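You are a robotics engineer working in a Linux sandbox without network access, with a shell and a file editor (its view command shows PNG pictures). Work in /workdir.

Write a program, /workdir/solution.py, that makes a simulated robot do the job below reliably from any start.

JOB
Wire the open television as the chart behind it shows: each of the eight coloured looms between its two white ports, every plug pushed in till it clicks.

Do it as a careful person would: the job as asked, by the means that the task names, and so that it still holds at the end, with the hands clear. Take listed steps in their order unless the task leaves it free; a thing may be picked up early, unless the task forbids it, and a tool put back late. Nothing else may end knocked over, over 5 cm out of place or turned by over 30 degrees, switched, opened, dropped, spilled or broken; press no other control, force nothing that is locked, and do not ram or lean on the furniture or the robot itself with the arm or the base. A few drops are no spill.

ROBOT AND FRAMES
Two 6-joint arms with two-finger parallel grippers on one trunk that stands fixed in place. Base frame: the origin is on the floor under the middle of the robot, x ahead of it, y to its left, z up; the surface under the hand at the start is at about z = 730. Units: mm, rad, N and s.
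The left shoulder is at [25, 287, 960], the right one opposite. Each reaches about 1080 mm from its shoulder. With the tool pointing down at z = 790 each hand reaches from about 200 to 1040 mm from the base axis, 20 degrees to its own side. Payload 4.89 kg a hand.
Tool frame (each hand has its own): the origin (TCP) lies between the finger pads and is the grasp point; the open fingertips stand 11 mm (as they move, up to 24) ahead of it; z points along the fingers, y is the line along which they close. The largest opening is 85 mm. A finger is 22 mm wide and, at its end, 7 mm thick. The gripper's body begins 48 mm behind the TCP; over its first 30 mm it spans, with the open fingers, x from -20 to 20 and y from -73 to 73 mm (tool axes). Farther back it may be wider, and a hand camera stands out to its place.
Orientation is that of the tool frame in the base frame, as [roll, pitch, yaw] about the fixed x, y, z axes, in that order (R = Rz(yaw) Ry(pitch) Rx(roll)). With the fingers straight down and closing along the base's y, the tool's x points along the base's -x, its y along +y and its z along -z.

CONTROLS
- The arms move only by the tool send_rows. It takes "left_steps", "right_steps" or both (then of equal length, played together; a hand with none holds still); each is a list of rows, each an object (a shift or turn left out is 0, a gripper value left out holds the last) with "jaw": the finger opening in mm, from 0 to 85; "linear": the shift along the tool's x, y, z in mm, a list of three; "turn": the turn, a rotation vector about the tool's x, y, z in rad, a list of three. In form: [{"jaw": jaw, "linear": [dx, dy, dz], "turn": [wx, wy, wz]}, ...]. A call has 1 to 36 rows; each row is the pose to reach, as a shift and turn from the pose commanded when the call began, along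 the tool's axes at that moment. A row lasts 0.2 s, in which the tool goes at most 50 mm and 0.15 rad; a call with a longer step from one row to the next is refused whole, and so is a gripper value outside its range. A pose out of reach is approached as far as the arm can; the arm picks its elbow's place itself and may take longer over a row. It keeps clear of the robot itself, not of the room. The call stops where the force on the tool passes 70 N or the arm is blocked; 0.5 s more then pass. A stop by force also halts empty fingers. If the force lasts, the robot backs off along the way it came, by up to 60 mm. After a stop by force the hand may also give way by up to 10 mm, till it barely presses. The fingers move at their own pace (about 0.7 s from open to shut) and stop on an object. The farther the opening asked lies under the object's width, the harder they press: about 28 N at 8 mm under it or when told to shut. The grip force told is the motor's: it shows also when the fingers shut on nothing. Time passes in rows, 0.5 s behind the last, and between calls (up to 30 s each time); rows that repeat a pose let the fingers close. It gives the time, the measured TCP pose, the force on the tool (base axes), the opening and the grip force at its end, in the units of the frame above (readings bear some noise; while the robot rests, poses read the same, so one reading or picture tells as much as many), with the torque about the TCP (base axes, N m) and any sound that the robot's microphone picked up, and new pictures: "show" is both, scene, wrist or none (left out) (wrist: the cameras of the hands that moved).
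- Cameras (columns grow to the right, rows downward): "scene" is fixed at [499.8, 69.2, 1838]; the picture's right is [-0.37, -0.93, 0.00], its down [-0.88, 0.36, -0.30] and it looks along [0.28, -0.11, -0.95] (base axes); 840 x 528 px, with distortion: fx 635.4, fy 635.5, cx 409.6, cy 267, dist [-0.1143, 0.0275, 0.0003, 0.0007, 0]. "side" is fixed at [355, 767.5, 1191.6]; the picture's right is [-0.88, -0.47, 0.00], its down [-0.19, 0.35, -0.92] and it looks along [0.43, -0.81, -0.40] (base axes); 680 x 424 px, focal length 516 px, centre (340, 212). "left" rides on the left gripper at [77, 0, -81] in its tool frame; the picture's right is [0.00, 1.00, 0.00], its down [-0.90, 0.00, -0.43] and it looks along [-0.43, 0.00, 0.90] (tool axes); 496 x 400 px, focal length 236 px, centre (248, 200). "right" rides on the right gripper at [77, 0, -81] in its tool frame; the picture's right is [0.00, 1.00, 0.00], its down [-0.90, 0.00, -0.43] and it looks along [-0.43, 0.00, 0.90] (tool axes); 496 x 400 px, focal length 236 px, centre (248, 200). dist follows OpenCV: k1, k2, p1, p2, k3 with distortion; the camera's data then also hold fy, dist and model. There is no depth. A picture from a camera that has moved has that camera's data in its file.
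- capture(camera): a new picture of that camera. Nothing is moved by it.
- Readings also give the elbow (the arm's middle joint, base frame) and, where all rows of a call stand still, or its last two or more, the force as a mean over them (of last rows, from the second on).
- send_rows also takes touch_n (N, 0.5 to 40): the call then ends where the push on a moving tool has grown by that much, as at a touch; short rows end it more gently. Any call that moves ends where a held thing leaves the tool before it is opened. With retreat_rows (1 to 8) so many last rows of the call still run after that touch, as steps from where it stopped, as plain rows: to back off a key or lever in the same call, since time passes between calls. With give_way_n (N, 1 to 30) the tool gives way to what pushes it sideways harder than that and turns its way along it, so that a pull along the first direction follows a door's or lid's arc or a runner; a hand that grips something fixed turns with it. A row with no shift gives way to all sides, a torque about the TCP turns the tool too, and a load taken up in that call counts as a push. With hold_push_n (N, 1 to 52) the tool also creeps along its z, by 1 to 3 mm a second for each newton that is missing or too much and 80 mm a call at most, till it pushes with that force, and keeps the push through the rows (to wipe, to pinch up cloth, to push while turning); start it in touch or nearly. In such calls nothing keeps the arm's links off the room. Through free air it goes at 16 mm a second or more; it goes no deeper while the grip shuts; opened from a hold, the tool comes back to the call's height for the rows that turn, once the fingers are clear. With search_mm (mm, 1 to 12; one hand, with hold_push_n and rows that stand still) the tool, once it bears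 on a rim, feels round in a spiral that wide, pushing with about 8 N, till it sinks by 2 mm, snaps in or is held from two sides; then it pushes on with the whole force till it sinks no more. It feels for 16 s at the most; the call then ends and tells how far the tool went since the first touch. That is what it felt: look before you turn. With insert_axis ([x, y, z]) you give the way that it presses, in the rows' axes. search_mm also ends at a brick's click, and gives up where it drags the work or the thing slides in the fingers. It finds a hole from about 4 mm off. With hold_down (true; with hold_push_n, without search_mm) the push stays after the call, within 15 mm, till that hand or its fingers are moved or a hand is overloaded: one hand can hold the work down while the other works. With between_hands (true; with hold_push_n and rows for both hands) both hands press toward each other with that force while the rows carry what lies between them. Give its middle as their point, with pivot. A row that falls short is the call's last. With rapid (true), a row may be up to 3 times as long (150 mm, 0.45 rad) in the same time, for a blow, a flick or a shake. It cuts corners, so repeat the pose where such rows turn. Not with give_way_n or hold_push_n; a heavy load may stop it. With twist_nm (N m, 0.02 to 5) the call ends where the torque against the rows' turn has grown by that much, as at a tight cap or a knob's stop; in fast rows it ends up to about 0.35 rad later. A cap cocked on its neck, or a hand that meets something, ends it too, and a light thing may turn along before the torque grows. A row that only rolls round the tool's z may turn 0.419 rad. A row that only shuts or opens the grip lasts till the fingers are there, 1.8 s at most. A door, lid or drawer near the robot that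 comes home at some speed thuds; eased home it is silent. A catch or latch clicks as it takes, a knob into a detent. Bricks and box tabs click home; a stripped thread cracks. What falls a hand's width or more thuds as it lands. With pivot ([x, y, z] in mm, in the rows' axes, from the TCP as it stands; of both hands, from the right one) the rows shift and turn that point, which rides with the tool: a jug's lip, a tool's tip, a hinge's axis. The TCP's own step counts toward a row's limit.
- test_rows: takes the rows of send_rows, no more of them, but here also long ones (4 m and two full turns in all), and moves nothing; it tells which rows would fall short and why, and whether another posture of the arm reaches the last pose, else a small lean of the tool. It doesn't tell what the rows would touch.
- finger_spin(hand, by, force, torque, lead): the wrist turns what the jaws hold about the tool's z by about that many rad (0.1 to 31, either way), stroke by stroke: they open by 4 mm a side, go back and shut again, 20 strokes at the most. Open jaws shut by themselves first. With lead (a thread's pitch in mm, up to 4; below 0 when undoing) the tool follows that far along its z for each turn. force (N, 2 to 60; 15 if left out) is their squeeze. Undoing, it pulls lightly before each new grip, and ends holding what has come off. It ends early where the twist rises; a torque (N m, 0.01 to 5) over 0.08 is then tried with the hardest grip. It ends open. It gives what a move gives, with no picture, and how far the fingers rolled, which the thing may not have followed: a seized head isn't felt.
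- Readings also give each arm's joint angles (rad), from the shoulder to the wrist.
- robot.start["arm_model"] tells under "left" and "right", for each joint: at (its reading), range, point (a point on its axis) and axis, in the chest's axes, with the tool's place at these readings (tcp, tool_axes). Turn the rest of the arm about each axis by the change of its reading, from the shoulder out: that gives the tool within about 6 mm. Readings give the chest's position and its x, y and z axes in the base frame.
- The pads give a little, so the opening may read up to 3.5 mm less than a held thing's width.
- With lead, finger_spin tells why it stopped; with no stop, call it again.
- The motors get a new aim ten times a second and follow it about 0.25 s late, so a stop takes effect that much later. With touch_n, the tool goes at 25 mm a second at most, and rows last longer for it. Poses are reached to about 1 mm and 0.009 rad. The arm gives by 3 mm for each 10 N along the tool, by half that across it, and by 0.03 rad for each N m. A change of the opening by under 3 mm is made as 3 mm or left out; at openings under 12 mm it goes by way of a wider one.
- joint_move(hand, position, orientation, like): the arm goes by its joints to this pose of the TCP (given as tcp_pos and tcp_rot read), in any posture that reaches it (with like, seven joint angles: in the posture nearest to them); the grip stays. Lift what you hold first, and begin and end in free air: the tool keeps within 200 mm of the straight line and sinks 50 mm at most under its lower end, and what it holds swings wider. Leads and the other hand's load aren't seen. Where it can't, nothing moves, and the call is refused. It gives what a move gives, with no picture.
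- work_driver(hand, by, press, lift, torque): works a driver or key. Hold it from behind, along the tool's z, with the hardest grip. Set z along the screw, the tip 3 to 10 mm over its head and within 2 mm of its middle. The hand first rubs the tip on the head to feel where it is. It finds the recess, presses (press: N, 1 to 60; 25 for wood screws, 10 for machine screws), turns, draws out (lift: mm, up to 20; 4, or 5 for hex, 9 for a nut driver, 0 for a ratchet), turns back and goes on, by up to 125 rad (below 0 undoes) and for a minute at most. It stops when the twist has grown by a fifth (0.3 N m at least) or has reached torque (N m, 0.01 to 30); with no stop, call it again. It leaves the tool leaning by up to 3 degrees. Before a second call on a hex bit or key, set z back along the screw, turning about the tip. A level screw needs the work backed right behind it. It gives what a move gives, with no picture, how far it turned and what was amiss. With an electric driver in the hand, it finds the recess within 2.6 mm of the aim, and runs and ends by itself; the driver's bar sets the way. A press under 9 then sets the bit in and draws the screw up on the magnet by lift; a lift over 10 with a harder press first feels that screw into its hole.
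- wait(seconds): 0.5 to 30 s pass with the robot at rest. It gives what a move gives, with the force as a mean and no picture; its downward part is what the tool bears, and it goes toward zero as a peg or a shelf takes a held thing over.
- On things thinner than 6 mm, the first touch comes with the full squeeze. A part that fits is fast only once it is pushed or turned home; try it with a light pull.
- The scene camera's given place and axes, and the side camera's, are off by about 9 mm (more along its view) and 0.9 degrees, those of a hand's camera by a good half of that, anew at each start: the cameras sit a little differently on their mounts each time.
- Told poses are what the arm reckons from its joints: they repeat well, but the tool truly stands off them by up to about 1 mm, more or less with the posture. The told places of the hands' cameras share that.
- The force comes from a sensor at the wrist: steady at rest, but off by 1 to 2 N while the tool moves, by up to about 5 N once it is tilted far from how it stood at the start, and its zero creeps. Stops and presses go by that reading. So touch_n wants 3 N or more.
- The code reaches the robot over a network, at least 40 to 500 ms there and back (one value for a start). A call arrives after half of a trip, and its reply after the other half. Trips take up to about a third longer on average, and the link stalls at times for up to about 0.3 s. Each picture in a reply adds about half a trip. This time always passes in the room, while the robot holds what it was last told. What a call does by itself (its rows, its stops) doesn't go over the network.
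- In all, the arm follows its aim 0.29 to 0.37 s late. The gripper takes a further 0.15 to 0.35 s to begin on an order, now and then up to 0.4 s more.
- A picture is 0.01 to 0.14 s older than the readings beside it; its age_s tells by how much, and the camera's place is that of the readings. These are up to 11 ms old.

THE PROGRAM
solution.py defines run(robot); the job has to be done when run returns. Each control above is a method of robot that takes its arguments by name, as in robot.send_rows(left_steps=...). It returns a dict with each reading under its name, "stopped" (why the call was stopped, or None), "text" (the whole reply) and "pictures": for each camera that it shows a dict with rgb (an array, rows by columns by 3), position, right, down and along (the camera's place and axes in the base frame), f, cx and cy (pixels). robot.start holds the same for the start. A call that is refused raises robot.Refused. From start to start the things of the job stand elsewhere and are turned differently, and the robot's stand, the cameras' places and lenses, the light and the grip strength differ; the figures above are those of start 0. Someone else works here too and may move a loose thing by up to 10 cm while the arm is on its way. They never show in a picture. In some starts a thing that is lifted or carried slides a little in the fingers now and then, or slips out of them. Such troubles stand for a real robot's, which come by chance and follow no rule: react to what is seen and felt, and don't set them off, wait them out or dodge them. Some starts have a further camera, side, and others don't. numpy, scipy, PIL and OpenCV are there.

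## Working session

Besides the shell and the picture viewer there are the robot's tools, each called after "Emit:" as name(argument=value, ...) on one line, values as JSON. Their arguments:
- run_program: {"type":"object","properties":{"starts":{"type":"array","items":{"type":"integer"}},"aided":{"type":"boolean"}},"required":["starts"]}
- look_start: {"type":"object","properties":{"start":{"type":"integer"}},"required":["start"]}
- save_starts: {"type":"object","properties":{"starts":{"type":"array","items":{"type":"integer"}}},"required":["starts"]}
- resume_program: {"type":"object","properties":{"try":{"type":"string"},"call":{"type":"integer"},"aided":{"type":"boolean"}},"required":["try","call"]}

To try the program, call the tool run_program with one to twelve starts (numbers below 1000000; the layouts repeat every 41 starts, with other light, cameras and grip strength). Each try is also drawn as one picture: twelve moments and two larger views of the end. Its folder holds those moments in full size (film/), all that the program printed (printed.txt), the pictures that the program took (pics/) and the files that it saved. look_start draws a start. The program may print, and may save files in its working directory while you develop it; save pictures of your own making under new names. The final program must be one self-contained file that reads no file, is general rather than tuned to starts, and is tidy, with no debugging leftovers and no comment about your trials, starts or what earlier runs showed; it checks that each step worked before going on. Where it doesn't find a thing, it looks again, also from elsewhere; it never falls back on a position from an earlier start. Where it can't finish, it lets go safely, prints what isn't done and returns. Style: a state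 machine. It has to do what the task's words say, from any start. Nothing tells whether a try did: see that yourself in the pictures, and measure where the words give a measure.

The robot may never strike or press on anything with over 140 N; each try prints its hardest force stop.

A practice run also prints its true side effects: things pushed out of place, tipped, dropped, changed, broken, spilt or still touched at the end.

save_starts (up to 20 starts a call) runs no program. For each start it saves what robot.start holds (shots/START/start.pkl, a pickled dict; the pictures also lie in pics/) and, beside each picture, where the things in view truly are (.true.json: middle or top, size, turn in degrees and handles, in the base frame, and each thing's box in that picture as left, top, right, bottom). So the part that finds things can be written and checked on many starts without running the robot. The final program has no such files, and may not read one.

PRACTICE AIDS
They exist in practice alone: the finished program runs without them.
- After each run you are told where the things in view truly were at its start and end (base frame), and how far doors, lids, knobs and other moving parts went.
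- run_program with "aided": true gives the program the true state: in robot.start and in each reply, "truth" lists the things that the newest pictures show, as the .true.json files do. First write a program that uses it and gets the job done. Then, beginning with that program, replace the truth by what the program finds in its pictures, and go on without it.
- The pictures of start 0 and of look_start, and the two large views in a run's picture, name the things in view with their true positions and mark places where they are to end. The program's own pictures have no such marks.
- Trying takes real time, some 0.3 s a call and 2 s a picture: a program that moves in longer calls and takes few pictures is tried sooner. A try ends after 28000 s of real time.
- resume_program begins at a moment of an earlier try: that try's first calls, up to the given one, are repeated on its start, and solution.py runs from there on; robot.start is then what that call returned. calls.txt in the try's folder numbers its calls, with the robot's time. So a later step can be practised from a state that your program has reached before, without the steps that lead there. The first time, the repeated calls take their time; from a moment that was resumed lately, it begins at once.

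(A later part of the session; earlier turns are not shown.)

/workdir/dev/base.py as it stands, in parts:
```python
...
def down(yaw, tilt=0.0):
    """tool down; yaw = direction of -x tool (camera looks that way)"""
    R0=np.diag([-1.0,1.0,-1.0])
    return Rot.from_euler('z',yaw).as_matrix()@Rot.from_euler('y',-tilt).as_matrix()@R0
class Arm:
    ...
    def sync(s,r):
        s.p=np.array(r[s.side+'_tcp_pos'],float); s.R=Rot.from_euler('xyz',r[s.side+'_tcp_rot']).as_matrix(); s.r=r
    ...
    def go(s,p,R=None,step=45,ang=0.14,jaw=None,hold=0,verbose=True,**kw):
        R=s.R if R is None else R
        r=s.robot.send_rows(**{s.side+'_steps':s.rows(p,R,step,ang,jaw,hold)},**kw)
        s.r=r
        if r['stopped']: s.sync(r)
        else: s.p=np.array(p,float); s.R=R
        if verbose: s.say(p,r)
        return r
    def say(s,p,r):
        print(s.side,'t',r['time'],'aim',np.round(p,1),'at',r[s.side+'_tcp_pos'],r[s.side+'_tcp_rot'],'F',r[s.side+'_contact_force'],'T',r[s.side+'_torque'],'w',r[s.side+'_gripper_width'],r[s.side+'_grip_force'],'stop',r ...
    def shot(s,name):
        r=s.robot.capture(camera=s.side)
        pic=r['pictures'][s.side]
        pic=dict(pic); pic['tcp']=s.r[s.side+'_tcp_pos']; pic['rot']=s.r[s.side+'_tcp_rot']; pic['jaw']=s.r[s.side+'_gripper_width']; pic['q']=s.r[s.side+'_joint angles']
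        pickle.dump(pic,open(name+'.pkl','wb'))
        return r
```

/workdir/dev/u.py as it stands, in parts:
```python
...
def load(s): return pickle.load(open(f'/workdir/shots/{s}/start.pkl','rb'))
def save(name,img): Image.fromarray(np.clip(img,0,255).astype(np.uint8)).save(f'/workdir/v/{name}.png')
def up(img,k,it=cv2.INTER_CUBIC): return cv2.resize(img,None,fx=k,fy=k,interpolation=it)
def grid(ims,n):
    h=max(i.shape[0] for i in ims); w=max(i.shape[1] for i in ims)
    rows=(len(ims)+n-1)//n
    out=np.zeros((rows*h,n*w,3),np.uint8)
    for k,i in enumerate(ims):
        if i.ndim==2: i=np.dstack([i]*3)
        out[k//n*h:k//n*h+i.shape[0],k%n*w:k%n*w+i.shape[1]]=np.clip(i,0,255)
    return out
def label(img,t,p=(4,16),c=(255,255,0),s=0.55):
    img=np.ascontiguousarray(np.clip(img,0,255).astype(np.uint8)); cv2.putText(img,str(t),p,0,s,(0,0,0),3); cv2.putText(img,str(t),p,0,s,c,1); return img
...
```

```bash
cd /workdir; ls runs/003_start0 runs/003_start0/*/; head -c 7000 runs/003_start0/printed.txt; head -20 runs/003_start0/calls.txt | cut -c1-200
```

```text
runs/003_start0:
a0.pkl
a1.pkl
a10.pkl
a11.pkl
a12.pkl
a13.pkl
a14.pkl
a15.pkl
a16.pkl
a2.pkl
a3.pkl
a4.pkl
a5.pkl
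a6.pkl
a7.pkl
a8.pkl
a9.pkl
calls.txt
film
film.png
pics
printed.txt
solution.py

runs/003_start0/film/:
00_0s.png
01_6s.png
02_11s.png
03_11s.png
04_16s.png
05_23s.png
06_29s.png
07_36s.png
08_42s.png
09_42s.png
10_47s.png
11_49s.png

runs/003_start0/pics/:
000_left.json
000_left.png
000_right.json
000_right.png
000_scene.json
000_scene.png
000_side.json
000_side.png
003_left.json
003_left.png
006_left.json
006_left.png
008_left.json
008_left.png
010_left.json
010_left.png
013_left.json
013_left.png
017_left.json
017_left.png
024_left.json
024_left.png
026_left.json
026_left.png
028_left.json
028_left.png
031_left.json
031_left.png
033_left.json
033_left.png
035_left.json
035_left.png
038_left.json
038_left.png
040_left.json
040_left.png
043_left.json
043_left.png
045_left.json
045_left.png
048_left.json
048_left.png
right t 1.5 aim [ 450 -420 1000] at [449.5, -419.8, 999.5] [3.138, 0.005, -3.136] F [-0.7, 0.7, 0.0] T [-0.08, -0.09, 0.0] w 85.0 0.0 stop None {"right joints allow a turn about the tool's z of": [3.316, -2.618]}
time: 1.5
left_tcp_pos: [538.8, 154.8, 1087.9]
left_tcp_rot: [-3.141, 0.0, 3.142]
left_contact_force: [0.7, 0.1, 1.1]
left_torque: [-0.02, 0.08, -0.02]
left_gripper_width: 85.0
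left_grip_force: 0.2
left_joint angles: [0.258, 0.099, 0.0, 1.607, 1.707, 1.571, 0.258]
left_elbow: [98.9, 402.0, 1383.0]
right_tcp_pos: [449.5, -419.8, 999.5]
right_tcp_rot: [3.138, 0.005, -3.136]
right_contact_force: [-0.7, 0.7, 0.0]
right_torque: [-0.08, -0.09, 0.0]
right_gripper_width: 85.0
right_grip_force: 0.0
right_joint angles: [-0.353, -0.25, 0.0, 2.159, 1.915, 1.567, -0.358]
right_elbow: [-36.2, -377.1, 1372.0]
right joints allow a turn about the tool's z of: [3.316, -2.618]
chest position: [-0.2, -0.2, 960.1]
chest axes: [[1.0, -0.0001, 0.0001], [0.0001, 1.0, 0.0], [-0.0001, 0.0, 1.0]]
left t 4.2 aim [ 780  -60 1000] at [779.8, -60.0, 999.6] [-3.141, 0.0, 3.142] F [-0.3, -0.6, 0.3] T [0.05, -0.07, -0.01] w 85.0 0.2 stop None {"left joints allow a turn about the tool's z of": [3.491, -2.618]}
taken ['stopped', 'text', 'taken', 'truth', 'pictures']
left t 6.0 aim [780 -60 900] at [779.8, -60.2, 900.5] [-3.141, 0.0, 3.142] F [0.9, -0.1, 0.2] T [0.0, 0.09, 0.0] w 85.0 0.0 stop None {"left joints allow a turn about the tool's z of": [3.491, -2.618]}
left t 7.9 aim [770  80 830] at [769.8, 80.5, 830.1] [-3.141, 0.0, 3.142] F [0.7, -0.4, 0.2] T [0.06, 0.09, -0.02] w 85.0 0.1 stop None {"left joints allow a turn about the tool's z of": [3.316, -2.793]}
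left t 10.5 aim [ 770 -170  830] at [767.9, -168.3, 829.5] [-3.14, 0.005, 3.142] F [-0.6, -0.5, -0.4] T [0.01, -0.11, -0.02] w 85.0 0.0 stop None {"left joints allow a turn about the tool's z of": [0.0, 0.0]}
left t 11.4 aim [ 790 -170  805] at [768.0, -168.3, 829.5] [-3.14, 0.005, 3.142] F [-0.2, -0.3, -0.2] T [0.01, -0.05, -0.03] w 85.0 0.0 stop None {'left hand out of reach, approached as far as the arm can': 'row 1 (row 1: joint 3 at its end (1 is at the shoulder); short by 33.0 mm and 0.0 rad)', "left joints allow a turn about the tool's z of": [3.491, -2.443]}
left t 13.0 aim [850 -30 830] at [827.8, -27.7, 854.5] [-3.138, 0.002, -3.141] F [0.5, -1.1, 0.1] T [0.17, 0.05, -0.01] w 85.0 0.1 stop None {"left joints allow a turn about the tool's z of": [3.316, -2.618]}
left t 16.5 aim [850   0 810] at [828.4, 1.5, 834.3] [-3.138, -0.002, -1.573] F [-0.1, -0.4, 0.5] T [0.03, -0.02, -0.03] w 85.0 0.1 stop None {"left joints allow a turn about the tool's z of": [4.887, -1.047]}
left t 17.8 aim [750   0 830] at [727.6, 2.1, 853.9] [-3.136, -0.002, -1.573] F [-0.4, -1.1, -0.6] T [0.13, -0.04, -0.02] w 85.0 0.2 stop None {"left joints allow a turn about the tool's z of": [4.887, -1.047]}
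left hand would fall short: row 9, 10, 11 (row 9: joint 6 at its end (1 is at the shoulder); short by 6.0 mm and 0.175 rad; another posture of the arm reaches the last pose)
left t 21.0 aim [750   0 850] at [728.0, 1.6, 873.8] [-3.136, 0.007, -3.14] F [0.6, -0.1, -0.4] T [0.01, 0.06, 0.0] w 85.0 0.1 stop None {"left joints allow a turn about the tool's z of": [3.316, -2.618]}
every row is in reach
left t 22.5 aim [700   0 830] at [678.1, 2.5, 853.3] [-3.136, 0.007, -3.136] F [-1.5, -0.3, 0.1] T [0.01, -0.24, -0.01] w 85.0 0.1 stop None {"left joints allow a turn about the tool's z of": [3.316, -2.618]}
left t 24.3 aim [ 700 -120  830] at [678.0, -118.3, 853.9] [-3.136, 0.007, -3.136] F [0.4, -0.6, 0.3] T [0.06, 0.04, 0.0] w 85.0 0.1 stop None {"left joints allow a turn about the tool's z of": [3.491, -2.443]}
left t 27.4 aim [750 300 830] at [727.9, 302.1, 852.5] [-3.136, 0.005, -3.138] F [0.0, -0.3, 0.4] T [0.03, -0.03, 0.0] w 85.0 0.0 stop None {"left joints allow a turn about the tool's z of": [2.967, -2.967]}
left t 29.2 aim [657 318 790] at [635.3, 320.0, 812.7] [-3.137, 0.007, -3.137] F [0.1, 0.3, 1.4] T [-0.06, -0.02, 0.0] w 85.0 0.0 stop None {"left joints allow a turn about the tool's z of": [2.967, -2.967]}
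left t 31.4 aim [844 345 790] at [822.3, 347.2, 812.8] [-3.136, 0.005, -3.138] F [0.1, 0.3, 0.1] T [-0.07, -0.03, -0.03] w 85.0 0.1 stop None {"left joints allow a turn about the tool's z of": [2.967, -3.142]}
left t 33.9 aim [844 345 790] at [822.3, 347.2, 812.9] [-3.136, 0.005, -3.138] F [0.1, 0.1, 0.4] T [-0.04, -0.03, -0.02] w 30.0 0.0 stop None {"left joints allow a turn about the tool's z of": [2.967, -3.142]}
left t 36.3 aim [844 345 790] at [822.3, 347.2, 812.9] [-3.136, 0.005, -3.138] F [0.2, 0.2, 0.3] T [-0.05, 0.0, -0.03] w 0.0 22.4 stop None {"left joints allow a turn about the tool's z of": [2.967, -3.142]}
left t 38.6 aim [745 387 770] at [723.7, 388.6, 792.9] [-3.138, 0.003, -3.138] F [0.4, -0.6, 0.9] T [0.06, 0.03, -0.02] w 85.0 0.0 stop None {"left joints allow a turn about the tool's z of": [2.793, -3.142]}
left t 42.1 aim [745 387 770] at [723.7, 388.4, 792.9] [-3.138, -0.002, -1.572] F [0.4, -0.5, 1.2] T [0.02, 0.05, -0.01] w 85.0 0.0 stop None {"left joints allow a turn about the tool's z of": [4.363, -1.571]}
left t 43.9 aim [725 280 770] at [703.3, 281.4, 793.0] [-3.138, -0.001, -1.574] F [0.7, 0.7, 0.8] T [-0.12, 0.08, -0.01] w 85.0 0.0 stop None {"left joints allow a turn about the tool's z of": [4.538, -1.396]}
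left t 47.5 aim [725 280 770] at [703.3, 281.3, 792.5] [-3.14, 0.007, -3.141] F [0.4, -0.8, -0.1] T [0.11, 0.03, -0.02] w 85.0 0.1 stop None {"left joints allow a turn about the tool's z of": [2.967, -2.967]}
left t 49.3 aim [725 280 900] at [702.8, 281.6, 922.9] [-3.14, 0.007, -3.141] F [-0.8, -0.6, -0.2] T [0.07, -0.13, -0.02] w 85.0 0.1 stop None {"left joints allow a turn about the tool's z of": [2.967, -2.967]}
1 1.5 s send_rows
2 4.2 s send_rows
3 4.3 s capture
4 6.0 s send_rows
5 6.0 s capture
6 7.9 s send_rows
7 8.0 s capture
8 10.5 s send_rows
9 10.5 s capture
10 11.4 s send_rows
11 11.5 s capture
12 13.0 s send_rows
13 16.5 s send_rows
14 16.5 s capture
15 17.8 s send_rows
16 17.9 s test_rows
17 21.0 s send_rows
18 21.0 s test_rows
19 22.5 s send_rows
20 22.6 s capture
```

View /workdir/runs/003_start0/film.png

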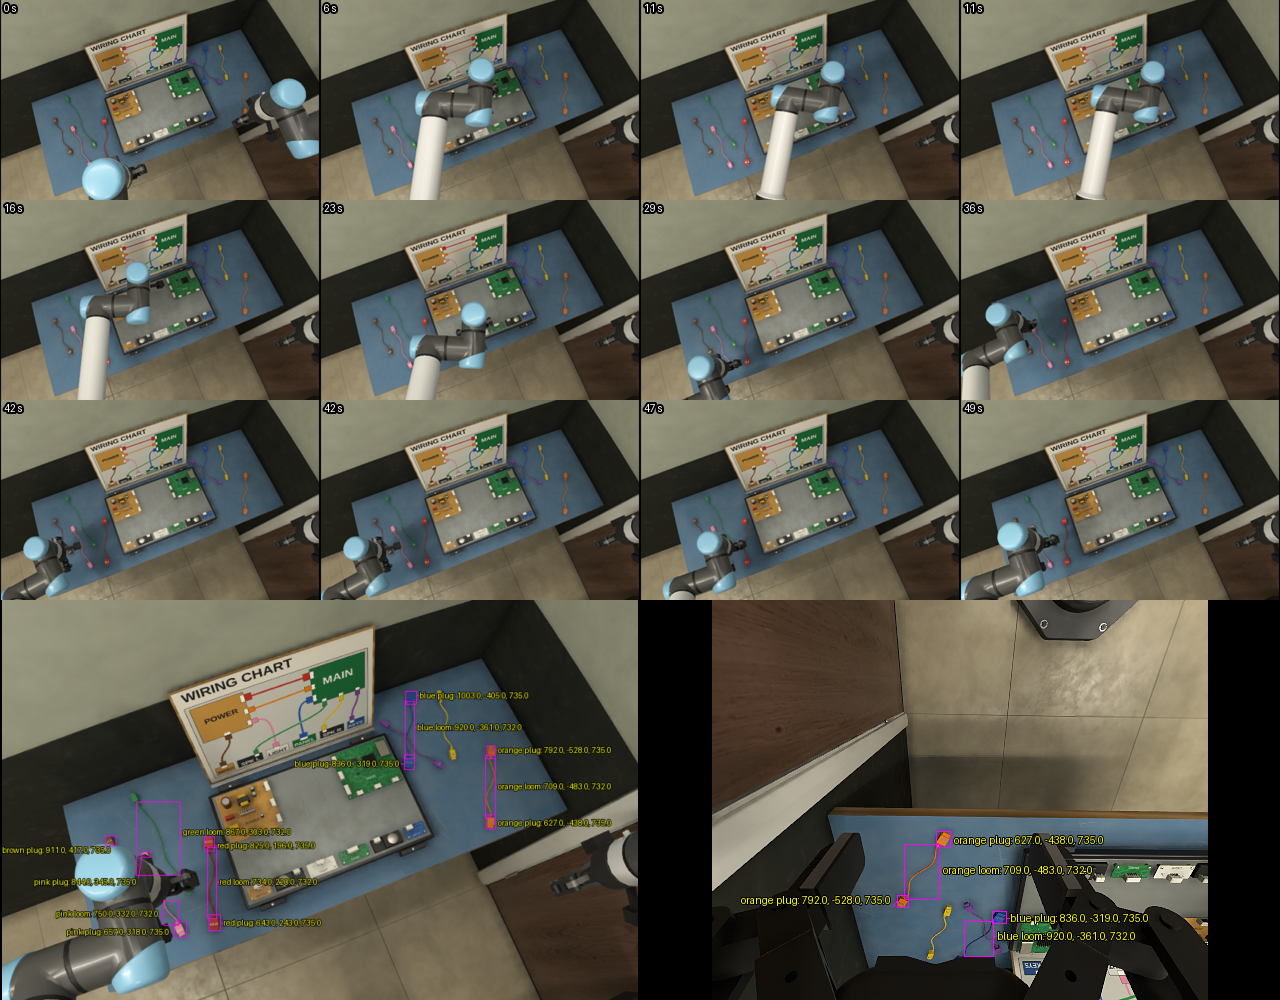

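```bash
cd /workdir/dev; cat >> u.py <<'E'
def pk(run,n):
    import glob
    d=glob.glob(f'/workdir/runs/{run:03d}_*')[0]
    return pickle.load(open(f'{d}/{n}.pkl','rb'))
def flip(i): return np.ascontiguousarray(i[::-1,::-1])
E
python3 -c "
from u import *
save('a',grid([label(up(flip(pk(3,'a%d'%k)['rgb']),1.8),k) for k in [0,1,2,3]],2))
save('b',grid([label(up(flip(pk(3,'a%d'%k)['rgb']),1.8),k) for k in [5,7,12,16]],2))
"
```

```text
(no output)
```

View /workdir/v/a.png

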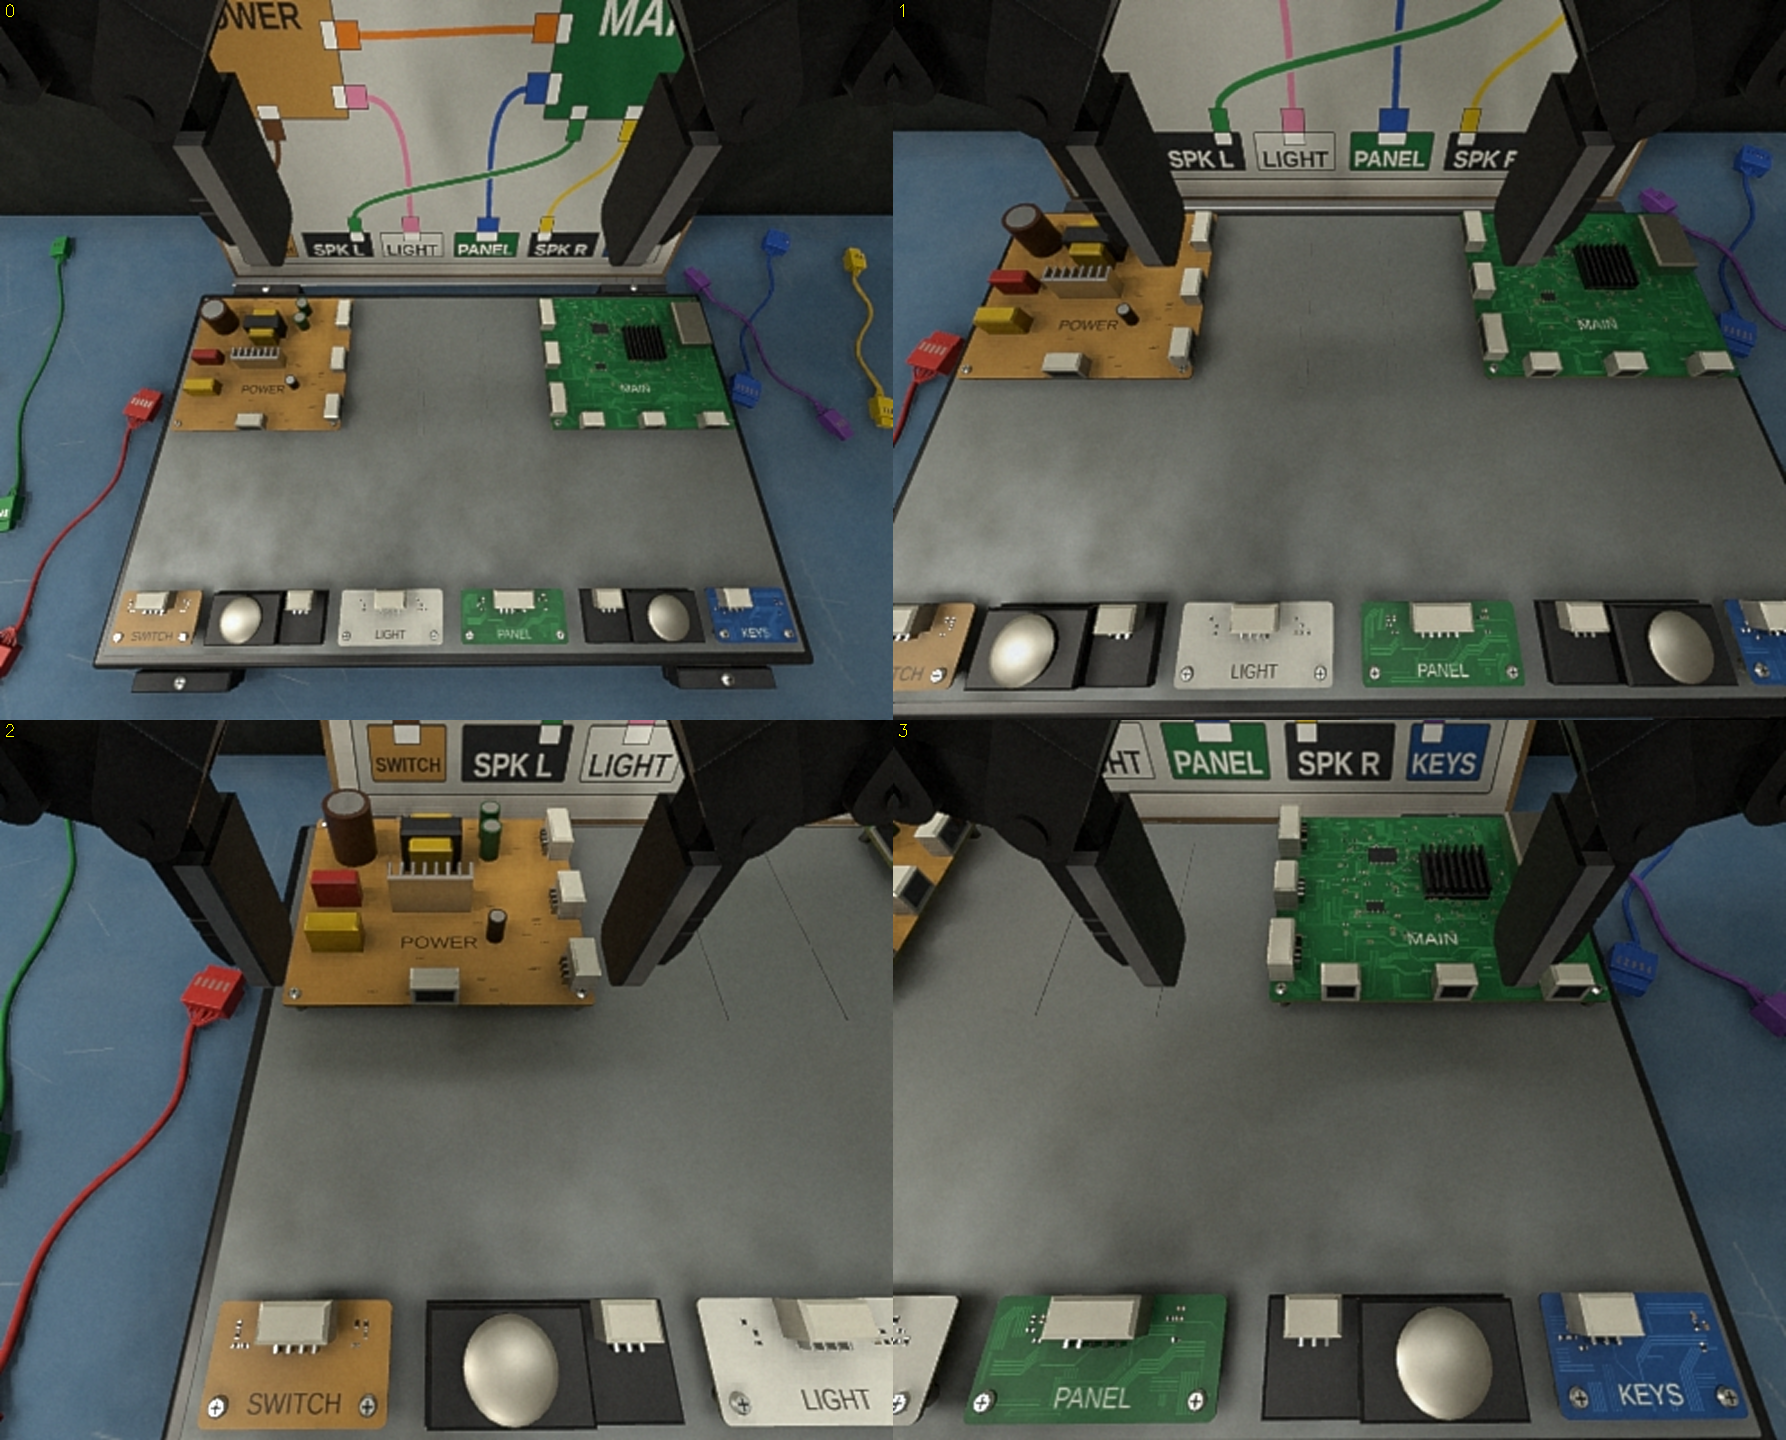

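View /workdir/v/b.png

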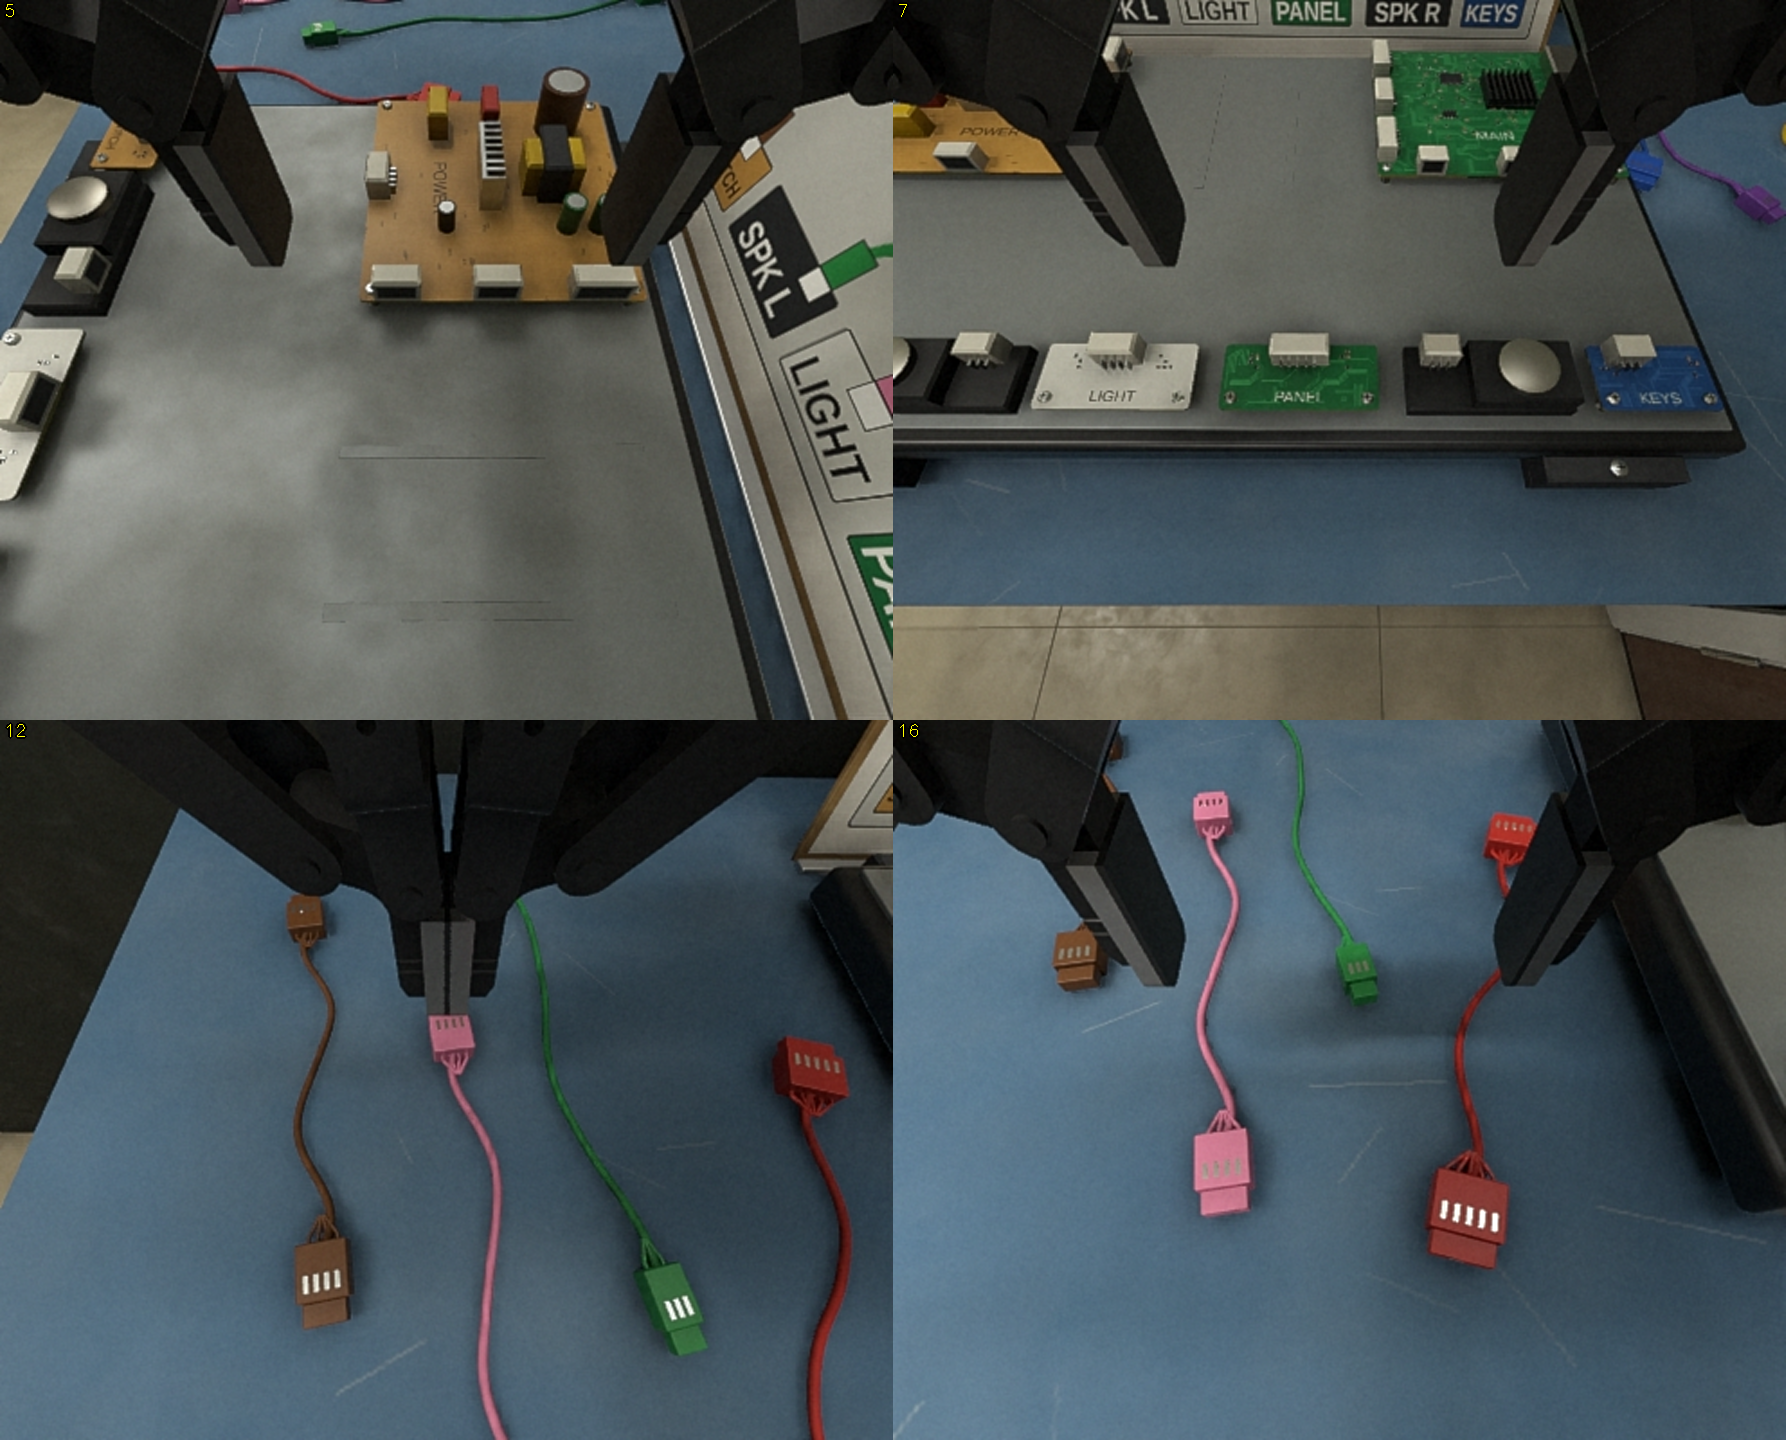

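```bash
cd /workdir; python3 - <<'E'
s=open('dev/base.py').read()
s=s.replace("""        if r['stopped']: s.sync(r)
        else: s.p=np.array(p,float); s.R=R
""","""        s.sync(r)
""").replace("if not k.startswith(('left_','right_','chest'))","if not k.startswith(('left_','right_','chest')) and 'allow' not in k")
open('dev/base.py','w').write(s)
E
cat > dev/e2.py <<'E'
def run(robot):
    L=Arm(robot,'left'); Rr=Arm(robot,'right')
    Rr.go([450,-420,1000],down(0))
    k=0
    L.go([760,0,900],down(0))
    for x,y,z,yaw in [(760,0,900,0),(790,80,800,0),(780,-120,810,0),(720,110,800,0),(720,0,800,0),(720,-120,800,0),(720,-200,810,0),
                      (720,-60,810,-90),(840,-60,810,-90),(720,-60,810,-150),(700,0,800,-170),(700,100,800,-170),(700,-120,800,-165),(720,50,810,-90),(760,0,830,0),(860,-10,800,90),(760,0,810,90),(720,-100,810,90),(760,0,900,45)]:
        L.go([x,y,z],down(np.radians(yaw)),hold=2); L.shot('l%d'%k); k+=1
    L.go([750,0,830],down(0),jaw=0,hold=2)
    L.go([750,0,800],down(0))
    L.go([750,0,770],down(0),touch_n=4,step=3)
    L.say([0,0,0],robot.wait(seconds=1))
    L.go([750,0,830],down(0))
    for d in [0.2,0.2,0.2,0.2,0.2,-0.2,-0.2,-0.2,-0.2,-0.2,1,-1]:
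        L.go(L.p+[d,0,0],L.R,hold=1)
    for d in [0.2,0.2,0.2,-0.2,-0.2,-0.2,1,-1]:
        L.go(L.p+[0,0,d],L.R,hold=1)
    for d in range(4):
        L.go([760,20,830],down(0),hold=1)
    L.go([650,440,830],down(0))
    L.go([650,440,765],down(0))
    L.go([650,440,740],down(0),touch_n=4,step=3)
    L.say([0,0,0],robot.wait(seconds=1))
    for jaw in [12,17,22,30,40,50,60]:
        L.go([650,440,760],down(0),jaw=jaw,hold=4)
        L.go([650,440,730],down(0),touch_n=4,step=3)
        L.say([0,0,0],robot.wait(seconds=1))
    L.go([650,440,830],down(0))
    L.go([450,420,1000],down(0),jaw=85)
    k=0
    Rr.go([760,-100,900],down(0))
    for x,y,z,yaw in [(760,-100,900,0),(790,-200,800,0),(780,60,810,0),(720,-230,800,0),(720,-120,800,0),(720,0,800,0),(720,110,810,0),
                      (720,-60,810,90),(840,-20,810,90),(720,-60,810,150),(700,-120,800,170),(700,-230,800,170),(700,0,800,165),(720,-150,810,90),(760,-100,830,0),(860,-110,800,-90),(760,-100,810,-90),(720,0,810,-90),(760,-100,900,-45)]:
        Rr.go([x,y,z],down(np.radians(yaw)),hold=2); Rr.shot('r%d'%k); k+=1
E
cat dev/base.py dev/e2.py > solution.py
```

```text
(no output)
```

Emit:
run_program(starts=[0])

```text
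start 0: the program ran to its end; ended at 172 s after 135 calls; force stops 0; side effects: none; picture: runs/004_start0/film.png
truly, at the start (base frame, mm): red loom middle [734.0, 220.0, 732.0]; red plug middle [643.0, 243.0, 735.0], turned 75.0 degrees; red plug middle [825.0, 196.0, 735.0], turned -105.0 degrees; orange loom middle [709.0, -483.0, 732.0]; orange plug middle [627.0, -438.0, 735.0], turned 61.0 degrees; orange plug middle [792.0, -528.0, 735.0], turned -119.0 degrees; pink loom middle [750.0, 332.0, 732.0]; pink plug middle [657.0, 318.0, 735.0], turned 98.0 degrees; pink plug middle [844.0, 345.0, 735.0], turned -82.0 degrees; brown loom middle [828.0, 402.0, 732.0]; brown plug middle [745.0, 387.0, 735.0], turned 100.0 degrees; brown plug middle [911.0, 417.0, 735.0], turned -80.0 degrees; blue loom middle [920.0, -361.0, 732.0]; blue plug middle [836.0, -319.0, 735.0], turned 65.0 degrees; blue plug middle [1003.0, -405.0, 735.0], turned -118.0 degrees; green loom middle [867.0, 303.0, 732.0]
truly, at the end (base frame, mm): red loom middle [734.0, 220.0, 732.0]; red plug middle [643.0, 243.0, 735.0], turned 75.0 degrees; red plug middle [825.0, 196.0, 735.0], turned -105.0 degrees; orange loom middle [709.0, -483.0, 732.0]; orange plug middle [627.0, -438.0, 735.0], turned 61.0 degrees; orange plug middle [792.0, -528.0, 735.0], turned -119.0 degrees; pink loom middle [750.0, 332.0, 732.0]; pink plug middle [657.0, 318.0, 735.0], turned 98.0 degrees; pink plug middle [844.0, 345.0, 735.0], turned -82.0 degrees; brown loom middle [828.0, 402.0, 732.0]; brown plug middle [745.0, 387.0, 735.0], turned 100.0 degrees; brown plug middle [911.0, 417.0, 735.0], turned -80.0 degrees; blue loom middle [920.0, -361.0, 732.0]; blue plug middle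 [836.0, -319.0, 735.0], turned 65.0 degrees; blue plug middle [1003.0, -405.0, 735.0], turned -118.0 degrees; green loom middle [867.0, 303.0, 732.0]
.0 0.1 stop None {}
right t 134.1 aim [780  60 810] at [778.8, 60.7, 809.3] [-3.14, 0.002, -3.14] F [0.3, 0.3, -0.4] T [-0.01, 0.05, 0.0] w 85.0 0.0 stop None {}
right t 136.7 aim [ 720 -230  800] at [720.3, -230.7, 800.6] [-3.141, 0.002, -3.14] F [-0.1, 1.2, -0.3] T [-0.15, -0.01, 0.0] w 85.0 0.2 stop None {}
right t 138.4 aim [ 720 -120  800] at [720.1, -119.8, 800.0] [-3.14, 0.002, -3.14] F [-0.2, 0.5, -0.2] T [-0.04, -0.03, 0.0] w 85.0 0.1 stop None {}
right t 140.2 aim [720   0 800] at [720.1, 0.1, 799.6] [3.14, -0.007, -3.14] F [0.2, 0.9, 0.0] T [-0.11, 0.01, -0.01] w 85.0 0.1 stop None {}
right t 141.9 aim [720 110 810] at [720.2, 110.2, 810.4] [-3.141, 0.001, 3.135] F [0.1, 0.8, -0.3] T [-0.1, 0.01, 0.0] w 85.0 0.1 stop None {}
right t 145.5 aim [720 -60 810] at [720.5, -60.4, 809.7] [-3.141, 0.004, -1.567] F [0.4, 0.2, -0.4] T [-0.01, 0.08, 0.01] w 85.0 0.1 stop None {}
right t 147.3 aim [840 -20 810] at [840.3, -19.9, 809.6] [-3.14, -0.002, -1.567] F [0.4, 0.4, -0.6] T [-0.06, 0.06, 0.0] w 85.0 0.1 stop None {}
right t 150.0 aim [720 -60 810] at [719.9, -59.3, 811.0] [-3.141, 0.0, -0.531] F [0.5, 0.5, -0.4] T [-0.05, 0.08, -0.01] w 85.0 0.0 stop None {}
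right t 151.8 aim [ 700 -120  800] at [700.3, -119.7, 799.9] [3.136, 0.0, -0.173] F [0.1, 0.8, 0.0] T [-0.1, 0.03, 0.0] w 85.0 0.0 stop None {}
right t 153.6 aim [ 700 -230  800] at [700.3, -230.7, 798.9] [-3.141, 0.002, -0.173] F [-0.1, 0.5, -0.3] T [-0.06, -0.01, -0.01] w 85.0 0.1 stop None {}
right t 155.9 aim [700   0 800] at [700.1, 0.2, 801.3] [-3.138, 0.0, -0.262] F [0.0, 0.7, -0.7] T [-0.08, -0.01, 0.0] w 85.0 0.1 stop None {}
right t 159.1 aim [ 720 -150  810] at [719.5, -150.2, 810.3] [-3.14, -0.002, -1.567] F [0.1, 0.6, -0.5] T [-0.08, 0.03, 0.0] w 85.0 0.2 stop None {}
right t 162.6 aim [ 760 -100  830] at [760.1, -100.0, 829.8] [-3.141, -0.002, 3.14] F [0.0, 0.6, -0.5] T [-0.07, 0.0, -0.01] w 85.0 0.0 stop None {}
right t 166.2 aim [ 860 -110  800] at [860.5, -110.4, 799.7] [-3.142, 0.002, 1.569] F [0.4, 0.3, -0.2] T [-0.04, 0.07, 0.02] w 85.0 0.1 stop None {}
right t 167.9 aim [ 760 -100  810] at [759.7, -99.6, 809.9] [-3.141, -0.004, 1.569] F [0.6, 0.5, 0.6] T [-0.04, 0.09, 0.0] w 85.0 0.1 stop None {}
right t 169.7 aim [720   0 810] at [720.0, -0.2, 810.6] [3.14, 0.0, 1.569] F [0.2, 0.9, -0.1] T [-0.12, 0.03, 0.0] w 85.0 0.1 stop None {}
right t 172.1 aim [ 760 -100  900] at [760.4, -99.6, 900.0] [3.138, 0.002, 2.355] F [-0.1, 0.5, -0.6] T [-0.07, 0.0, 0.0] w 85.0 0.2 stop None {}
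```

```bash
cd /workdir; sed -n 20,75p runs/004_start0/printed.txt | cut -c1-230
```

```text
left t 44.0 aim [ 720 -100  810] at [719.6, -99.9, 809.8] [-3.14, 0.002, -1.578] F [1.6, -0.2, 0.6] T [0.03, 0.2, 0.0] w 85.0 0.1 stop None {}
left t 46.4 aim [760   0 900] at [760.4, 0.2, 899.7] [-3.142, -0.002, -2.351] F [0.3, -0.2, 0.2] T [0.01, 0.02, -0.01] w 85.0 0.1 stop None {}
left t 48.8 aim [750   0 830] at [750.1, 0.4, 829.9] [3.14, -0.005, 3.136] F [0.5, -0.2, 1.2] T [0.0, 0.08, 0.01] w 0.0 16.3 stop None {}
left t 49.6 aim [750   0 800] at [750.0, -0.9, 800.2] [-3.14, 0.002, -3.138] F [0.8, -0.6, 0.6] T [0.06, 0.1, -0.03] w 0.0 16.2 stop None {}
left t 51.9 aim [750   0 770] at [750.0, 0.3, 783.7] [-3.14, 0.002, -3.138] F [0.4, -0.5, 0.6] T [0.03, 0.03, 0.01] w 0.0 16.4 stop stopped in row 8 (left hand): the force on the tool changed by as much as was asked; the commanded
left t 53.4 aim [0 0 0] at [750.0, 0.3, 783.8] [-3.14, 0.002, -3.138] F [0.3, -0.4, 0.4] T [0.03, 0.04, 0.01] w 0.0 16.0 stop None {}
left t 54.5 aim [750   0 830] at [750.5, 0.0, 830.0] [-3.141, -0.002, 3.137] F [0.8, -0.7, 0.3] T [0.07, 0.1, -0.01] w 0.0 15.4 stop None {}
left t 55.6 aim [750.7   0.  830. ] at [750.6, 0.0, 830.0] [-3.141, -0.002, 3.137] F [0.9, -0.9, 0.3] T [0.11, 0.12, 0.0] w 0.0 16.3 stop None {}
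left t 56.7 aim [750.8   0.  830. ] at [750.6, 0.0, 830.0] [-3.141, -0.002, 3.137] F [1.1, -0.8, 0.3] T [0.08, 0.14, -0.01] w 0.0 16.4 stop None {}
left t 57.8 aim [750.8   0.  830. ] at [750.6, 0.0, 830.0] [-3.141, -0.002, 3.137] F [1.0, -0.7, 0.3] T [0.08, 0.14, -0.01] w 0.0 15.8 stop None {}
left t 58.8 aim [750.8   0.  830. ] at [750.6, 0.0, 830.0] [-3.141, -0.002, 3.137] F [0.9, -0.5, 0.3] T [0.05, 0.11, 0.0] w 0.0 15.6 stop None {}
left t 59.9 aim [750.8   0.  830. ] at [751.2, -0.4, 829.8] [-3.141, -0.002, 3.137] F [0.4, -0.6, 0.8] T [0.06, 0.05, -0.02] w 0.0 16.4 stop None {}
left t 61.0 aim [ 7.510e+02 -4.000e-01  8.298e+02] at [751.2, -0.4, 829.9] [-3.141, -0.002, 3.137] F [0.4, -0.6, 1.1] T [0.06, 0.05, -0.02] w 0.0 15.8 stop None {}
left t 62.1 aim [ 7.510e+02 -4.000e-01  8.299e+02] at [750.3, -0.1, 830.2] [-3.141, -0.002, 3.137] F [0.6, -0.5, 0.1] T [0.05, 0.07, -0.01] w 0.0 16.5 stop None {}
left t 63.2 aim [ 7.501e+02 -1.000e-01  8.302e+02] at [750.3, -0.1, 830.1] [-3.141, -0.002, 3.137] F [0.6, -0.6, 0.2] T [0.07, 0.07, -0.01] w 0.0 16.3 stop None {}
left t 64.2 aim [ 7.501e+02 -1.000e-01  8.301e+02] at [750.3, -0.1, 830.1] [-3.141, -0.002, 3.137] F [0.7, -0.4, 0.5] T [0.03, 0.08, -0.01] w 0.0 16.7 stop None {}
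left t 65.3 aim [ 7.501e+02 -1.000e-01  8.301e+02] at [750.3, -0.1, 830.1] [-3.141, -0.002, 3.137] F [0.6, -0.5, 0.3] T [0.06, 0.06, -0.01] w 0.0 16.1 stop None {}
left t 66.4 aim [ 7.513e+02 -1.000e-01  8.301e+02] at [751.5, -0.5, 829.9] [-3.141, -0.002, 3.137] F [0.1, -1.4, 0.0] T [0.17, 0.01, -0.01] w 0.0 15.8 stop None {}
left t 67.5 aim [ 7.505e+02 -5.000e-01  8.299e+02] at [750.3, -0.1, 830.2] [-3.141, -0.002, 3.137] F [0.5, -1.5, 0.2] T [0.18, 0.06, -0.01] w 0.0 16.6 stop None {}
left t 68.6 aim [ 7.503e+02 -1.000e-01  8.304e+02] at [750.3, -0.1, 830.1] [-3.141, -0.002, 3.137] F [0.6, -1.4, 0.3] T [0.17, 0.06, -0.01] w 0.0 16.0 stop None {}
left t 69.7 aim [ 7.503e+02 -1.000e-01  8.303e+02] at [750.3, -0.1, 830.1] [-3.141, -0.002, 3.137] F [0.7, -1.4, 0.1] T [0.17, 0.07, 0.0] w 0.0 16.0 stop None {}
left t 70.7 aim [ 7.503e+02 -1.000e-01  8.303e+02] at [750.3, -0.1, 830.1] [-3.141, -0.002, 3.137] F [0.4, -1.4, 0.2] T [0.17, 0.04, -0.01] w 0.0 16.7 stop None {}
left t 71.8 aim [ 7.503e+02 -1.000e-01  8.299e+02] at [750.3, -0.1, 830.1] [-3.141, -0.002, 3.137] F [0.8, -1.4, 0.2] T [0.16, 0.1, -0.01] w 0.0 16.2 stop None {}
left t 72.9 aim [ 7.503e+02 -1.000e-01  8.299e+02] at [750.3, -0.1, 830.1] [-3.141, -0.002, 3.137] F [0.7, -1.5, 0.1] T [0.19, 0.08, -0.01] w 0.0 16.4 stop None {}
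left t 74.0 aim [ 7.503e+02 -1.000e-01  8.299e+02] at [750.3, -0.1, 830.1] [-3.141, -0.002, 3.137] F [0.7, -1.0, 0.3] T [0.12, 0.08, -0.01] w 0.0 15.9 stop None {}
left t 75.0 aim [ 7.503e+02 -1.000e-01  8.311e+02] at [750.3, 0.1, 830.7] [-3.141, -0.002, 3.137] F [0.4, -1.8, 0.1] T [0.22, 0.04, 0.0] w 0.0 16.1 stop None {}
left t 76.1 aim [7.503e+02 1.000e-01 8.297e+02] at [750.4, -0.0, 830.0] [-3.141, -0.002, 3.137] F [0.2, -0.4, -0.2] T [0.04, 0.0, -0.01] w 0.0 15.9 stop None {}
left t 77.2 aim [760  20 830] at [759.5, 19.7, 830.1] [-3.142, -0.002, -3.138] F [0.6, -1.1, 0.8] T [0.14, 0.09, -0.03] w 0.0 16.0 stop None {}
left t 78.3 aim [760  20 830] at [760.3, 20.1, 829.8] [-3.142, -0.002, -3.138] F [0.2, -1.4, 0.6] T [0.19, 0.01, -0.02] w 0.0 16.0 stop None {}
left t 79.4 aim [760  20 830] at [760.2, 20.1, 830.0] [-3.138, 0.006, 3.136] F [-0.2, -1.1, -0.3] T [0.13, -0.07, -0.02] w 0.0 16.4 stop None {}
left t 80.4 aim [760  20 830] at [759.3, 20.3, 829.7] [3.137, 0.002, -3.138] F [0.3, -0.9, 0.1] T [0.1, 0.02, -0.02] w 0.0 16.4 stop None {}
left t 84.0 aim [650 440 830] at [652.1, 438.6, 830.7] [3.137, -0.004, 3.136] F [0.6, -0.4, 0.7] T [0.05, 0.08, 0.0] w 0.0 16.1 stop None {}
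left t 86.0 aim [650 440 765] at [649.6, 440.9, 765.8] [-3.135, 0.002, -3.138] F [-0.4, -0.8, 0.9] T [0.1, -0.1, -0.03] w 0.0 16.2 stop None {}
left t 87.7 aim [650 440 740] at [649.4, 441.0, 753.7] [-3.135, 0.002, -3.138] F [-0.4, -0.7, 2.0] T [0.04, -0.04, -0.01] w 0.0 15.9 stop stopped in row 6 (left hand): the force on the tool changed by as much as was asked; the com
left t 89.3 aim [0 0 0] at [649.4, 441.0, 753.8] [3.14, 0.005, -3.138] F [0.6, -0.5, 1.8] T [0.05, 0.08, -0.03] w 0.0 15.9 stop None {}
left t 91.0 aim [650 440 760] at [650.4, 439.7, 760.0] [3.138, -0.004, 3.136] F [-0.2, -0.5, -0.3] T [0.05, -0.07, -0.04] w 12.1 0.0 stop None {}
left t 92.4 aim [650 440 730] at [650.3, 439.6, 754.0] [3.138, -0.004, 3.136] F [0.1, -1.0, 0.8] T [0.12, 0.05, -0.02] w 12.1 0.1 stop stopped in row 4 (left hand): the force on the tool changed by as much as was asked; the comman
left t 94.0 aim [0 0 0] at [650.3, 439.6, 754.1] [3.138, -0.004, 3.136] F [0.1, -0.8, 0.5] T [0.11, 0.0, -0.02] w 12.1 0.0 stop None {}
left t 95.6 aim [650 440 760] at [650.5, 440.0, 760.1] [3.14, 0.005, -3.138] F [0.0, -0.4, 0.2] T [0.05, 0.0, -0.05] w 16.8 0.1 stop None {}
left t 97.1 aim [650 440 730] at [649.5, 439.8, 754.1] [3.141, 0.005, -3.138] F [1.3, 0.1, 1.2] T [-0.06, 0.13, -0.01] w 16.8 0.0 stop stopped in row 4 (left hand): the force on the tool changed by as much as was asked; the comman
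left t 98.6 aim [0 0 0] at [649.5, 439.9, 754.1] [3.14, 0.005, -3.138] F [1.1, -0.2, 1.0] T [-0.02, 0.16, 0.0] w 16.8 0.0 stop None {}
left t 100.3 aim [650 440 760] at [650.9, 440.4, 760.2] [3.138, -0.004, -3.139] F [-0.1, -0.9, 0.8] T [0.09, -0.04, 0.0] w 21.8 0.0 stop None {}
left t 101.8 aim [650 440 730] at [650.6, 440.6, 753.9] [3.138, -0.004, -3.139] F [0.4, -0.9, 1.3] T [0.12, 0.03, -0.01] w 21.8 0.1 stop stopped in row 4 (left hand): the force on the tool changed by as much as was asked; the comm
left t 103.3 aim [0 0 0] at [650.6, 440.6, 753.9] [3.138, -0.004, -3.139] F [0.4, -0.9, 1.0] T [0.12, 0.02, -0.01] w 21.8 0.1 stop None {}
left t 105.0 aim [650 440 760] at [650.0, 439.8, 760.1] [-3.135, 0.002, 3.135] F [0.2, -1.1, 0.2] T [0.14, 0.02, -0.02] w 30.0 0.2 stop None {}
left t 106.5 aim [650 440 730] at [650.1, 439.9, 753.5] [-3.138, 0.002, 3.136] F [0.0, 0.2, 2.1] T [-0.06, 0.0, 0.0] w 30.0 0.0 stop stopped in row 5 (left hand): the force on the tool changed by as much as was asked; the commande
left t 108.0 aim [0 0 0] at [650.1, 440.0, 753.6] [-3.136, 0.002, 3.136] F [-0.2, 0.0, 1.4] T [-0.03, -0.04, 0.01] w 30.0 0.0 stop None {}
left t 109.7 aim [650 440 760] at [650.0, 439.7, 760.0] [3.134, -0.002, -3.138] F [-0.4, -0.5, -0.3] T [0.06, -0.08, -0.01] w 40.2 0.1 stop None {}
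left t 111.3 aim [650 440 730] at [649.6, 440.0, 752.4] [-3.14, 0.002, -3.138] F [0.2, -1.3, 1.4] T [0.15, 0.0, -0.03] w 40.2 0.0 stop stopped in row 5 (left hand): the force on the tool changed by as much as was asked; the comman
left t 112.8 aim [0 0 0] at [649.7, 440.1, 752.5] [-3.14, 0.002, -3.138] F [0.0, -1.2, 1.1] T [0.15, 0.01, -0.02] w 40.2 0.0 stop None {}
left t 114.5 aim [650 440 760] at [649.6, 440.1, 759.6] [-3.14, 0.002, -3.138] F [-0.2, -0.9, 1.5] T [0.11, -0.04, -0.02] w 49.9 0.0 stop None {}
left t 116.1 aim [650 440 730] at [649.7, 440.0, 750.8] [-3.142, 0.0, -3.14] F [1.2, 0.0, 0.5] T [-0.03, 0.12, -0.01] w 49.9 0.1 stop stopped in row 5 (left hand): the force on the tool changed by as much as was asked; the command
left t 117.7 aim [0 0 0] at [649.6, 440.0, 750.8] [-3.142, 0.0, -3.138] F [1.0, 0.3, 0.8] T [-0.06, 0.13, -0.01] w 49.9 0.0 stop None {}
left t 119.3 aim [650 440 760] at [650.3, 439.8, 759.7] [3.141, 0.0, 3.136] F [0.7, -0.6, 0.1] T [0.06, 0.08, -0.04] w 60.1 0.1 stop None {}
left t 121.1 aim [650 440 730] at [650.4, 439.8, 748.7] [3.141, 0.0, 3.136] F [0.4, -1.1, 1.6] T [0.11, 0.03, -0.02] w 60.1 0.1 stop stopped in row 6 (left hand): the force on the tool changed by as much as was asked; the commande
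left t 122.7 aim [0 0 0] at [650.3, 439.9, 748.7] [3.141, 0.0, 3.136] F [0.2, -1.2, 1.3] T [0.13, 0.03, -0.01] w 60.1 0.1 stop None {}
```

```bash
cd /workdir/dev; python3 -c "
from u import *
save('a',grid([label(up(flip(pk(4,k)['rgb']),1.8),k) for k in ['l1','l10','r15','r11']],2))
"
```

```text
(no output)
```

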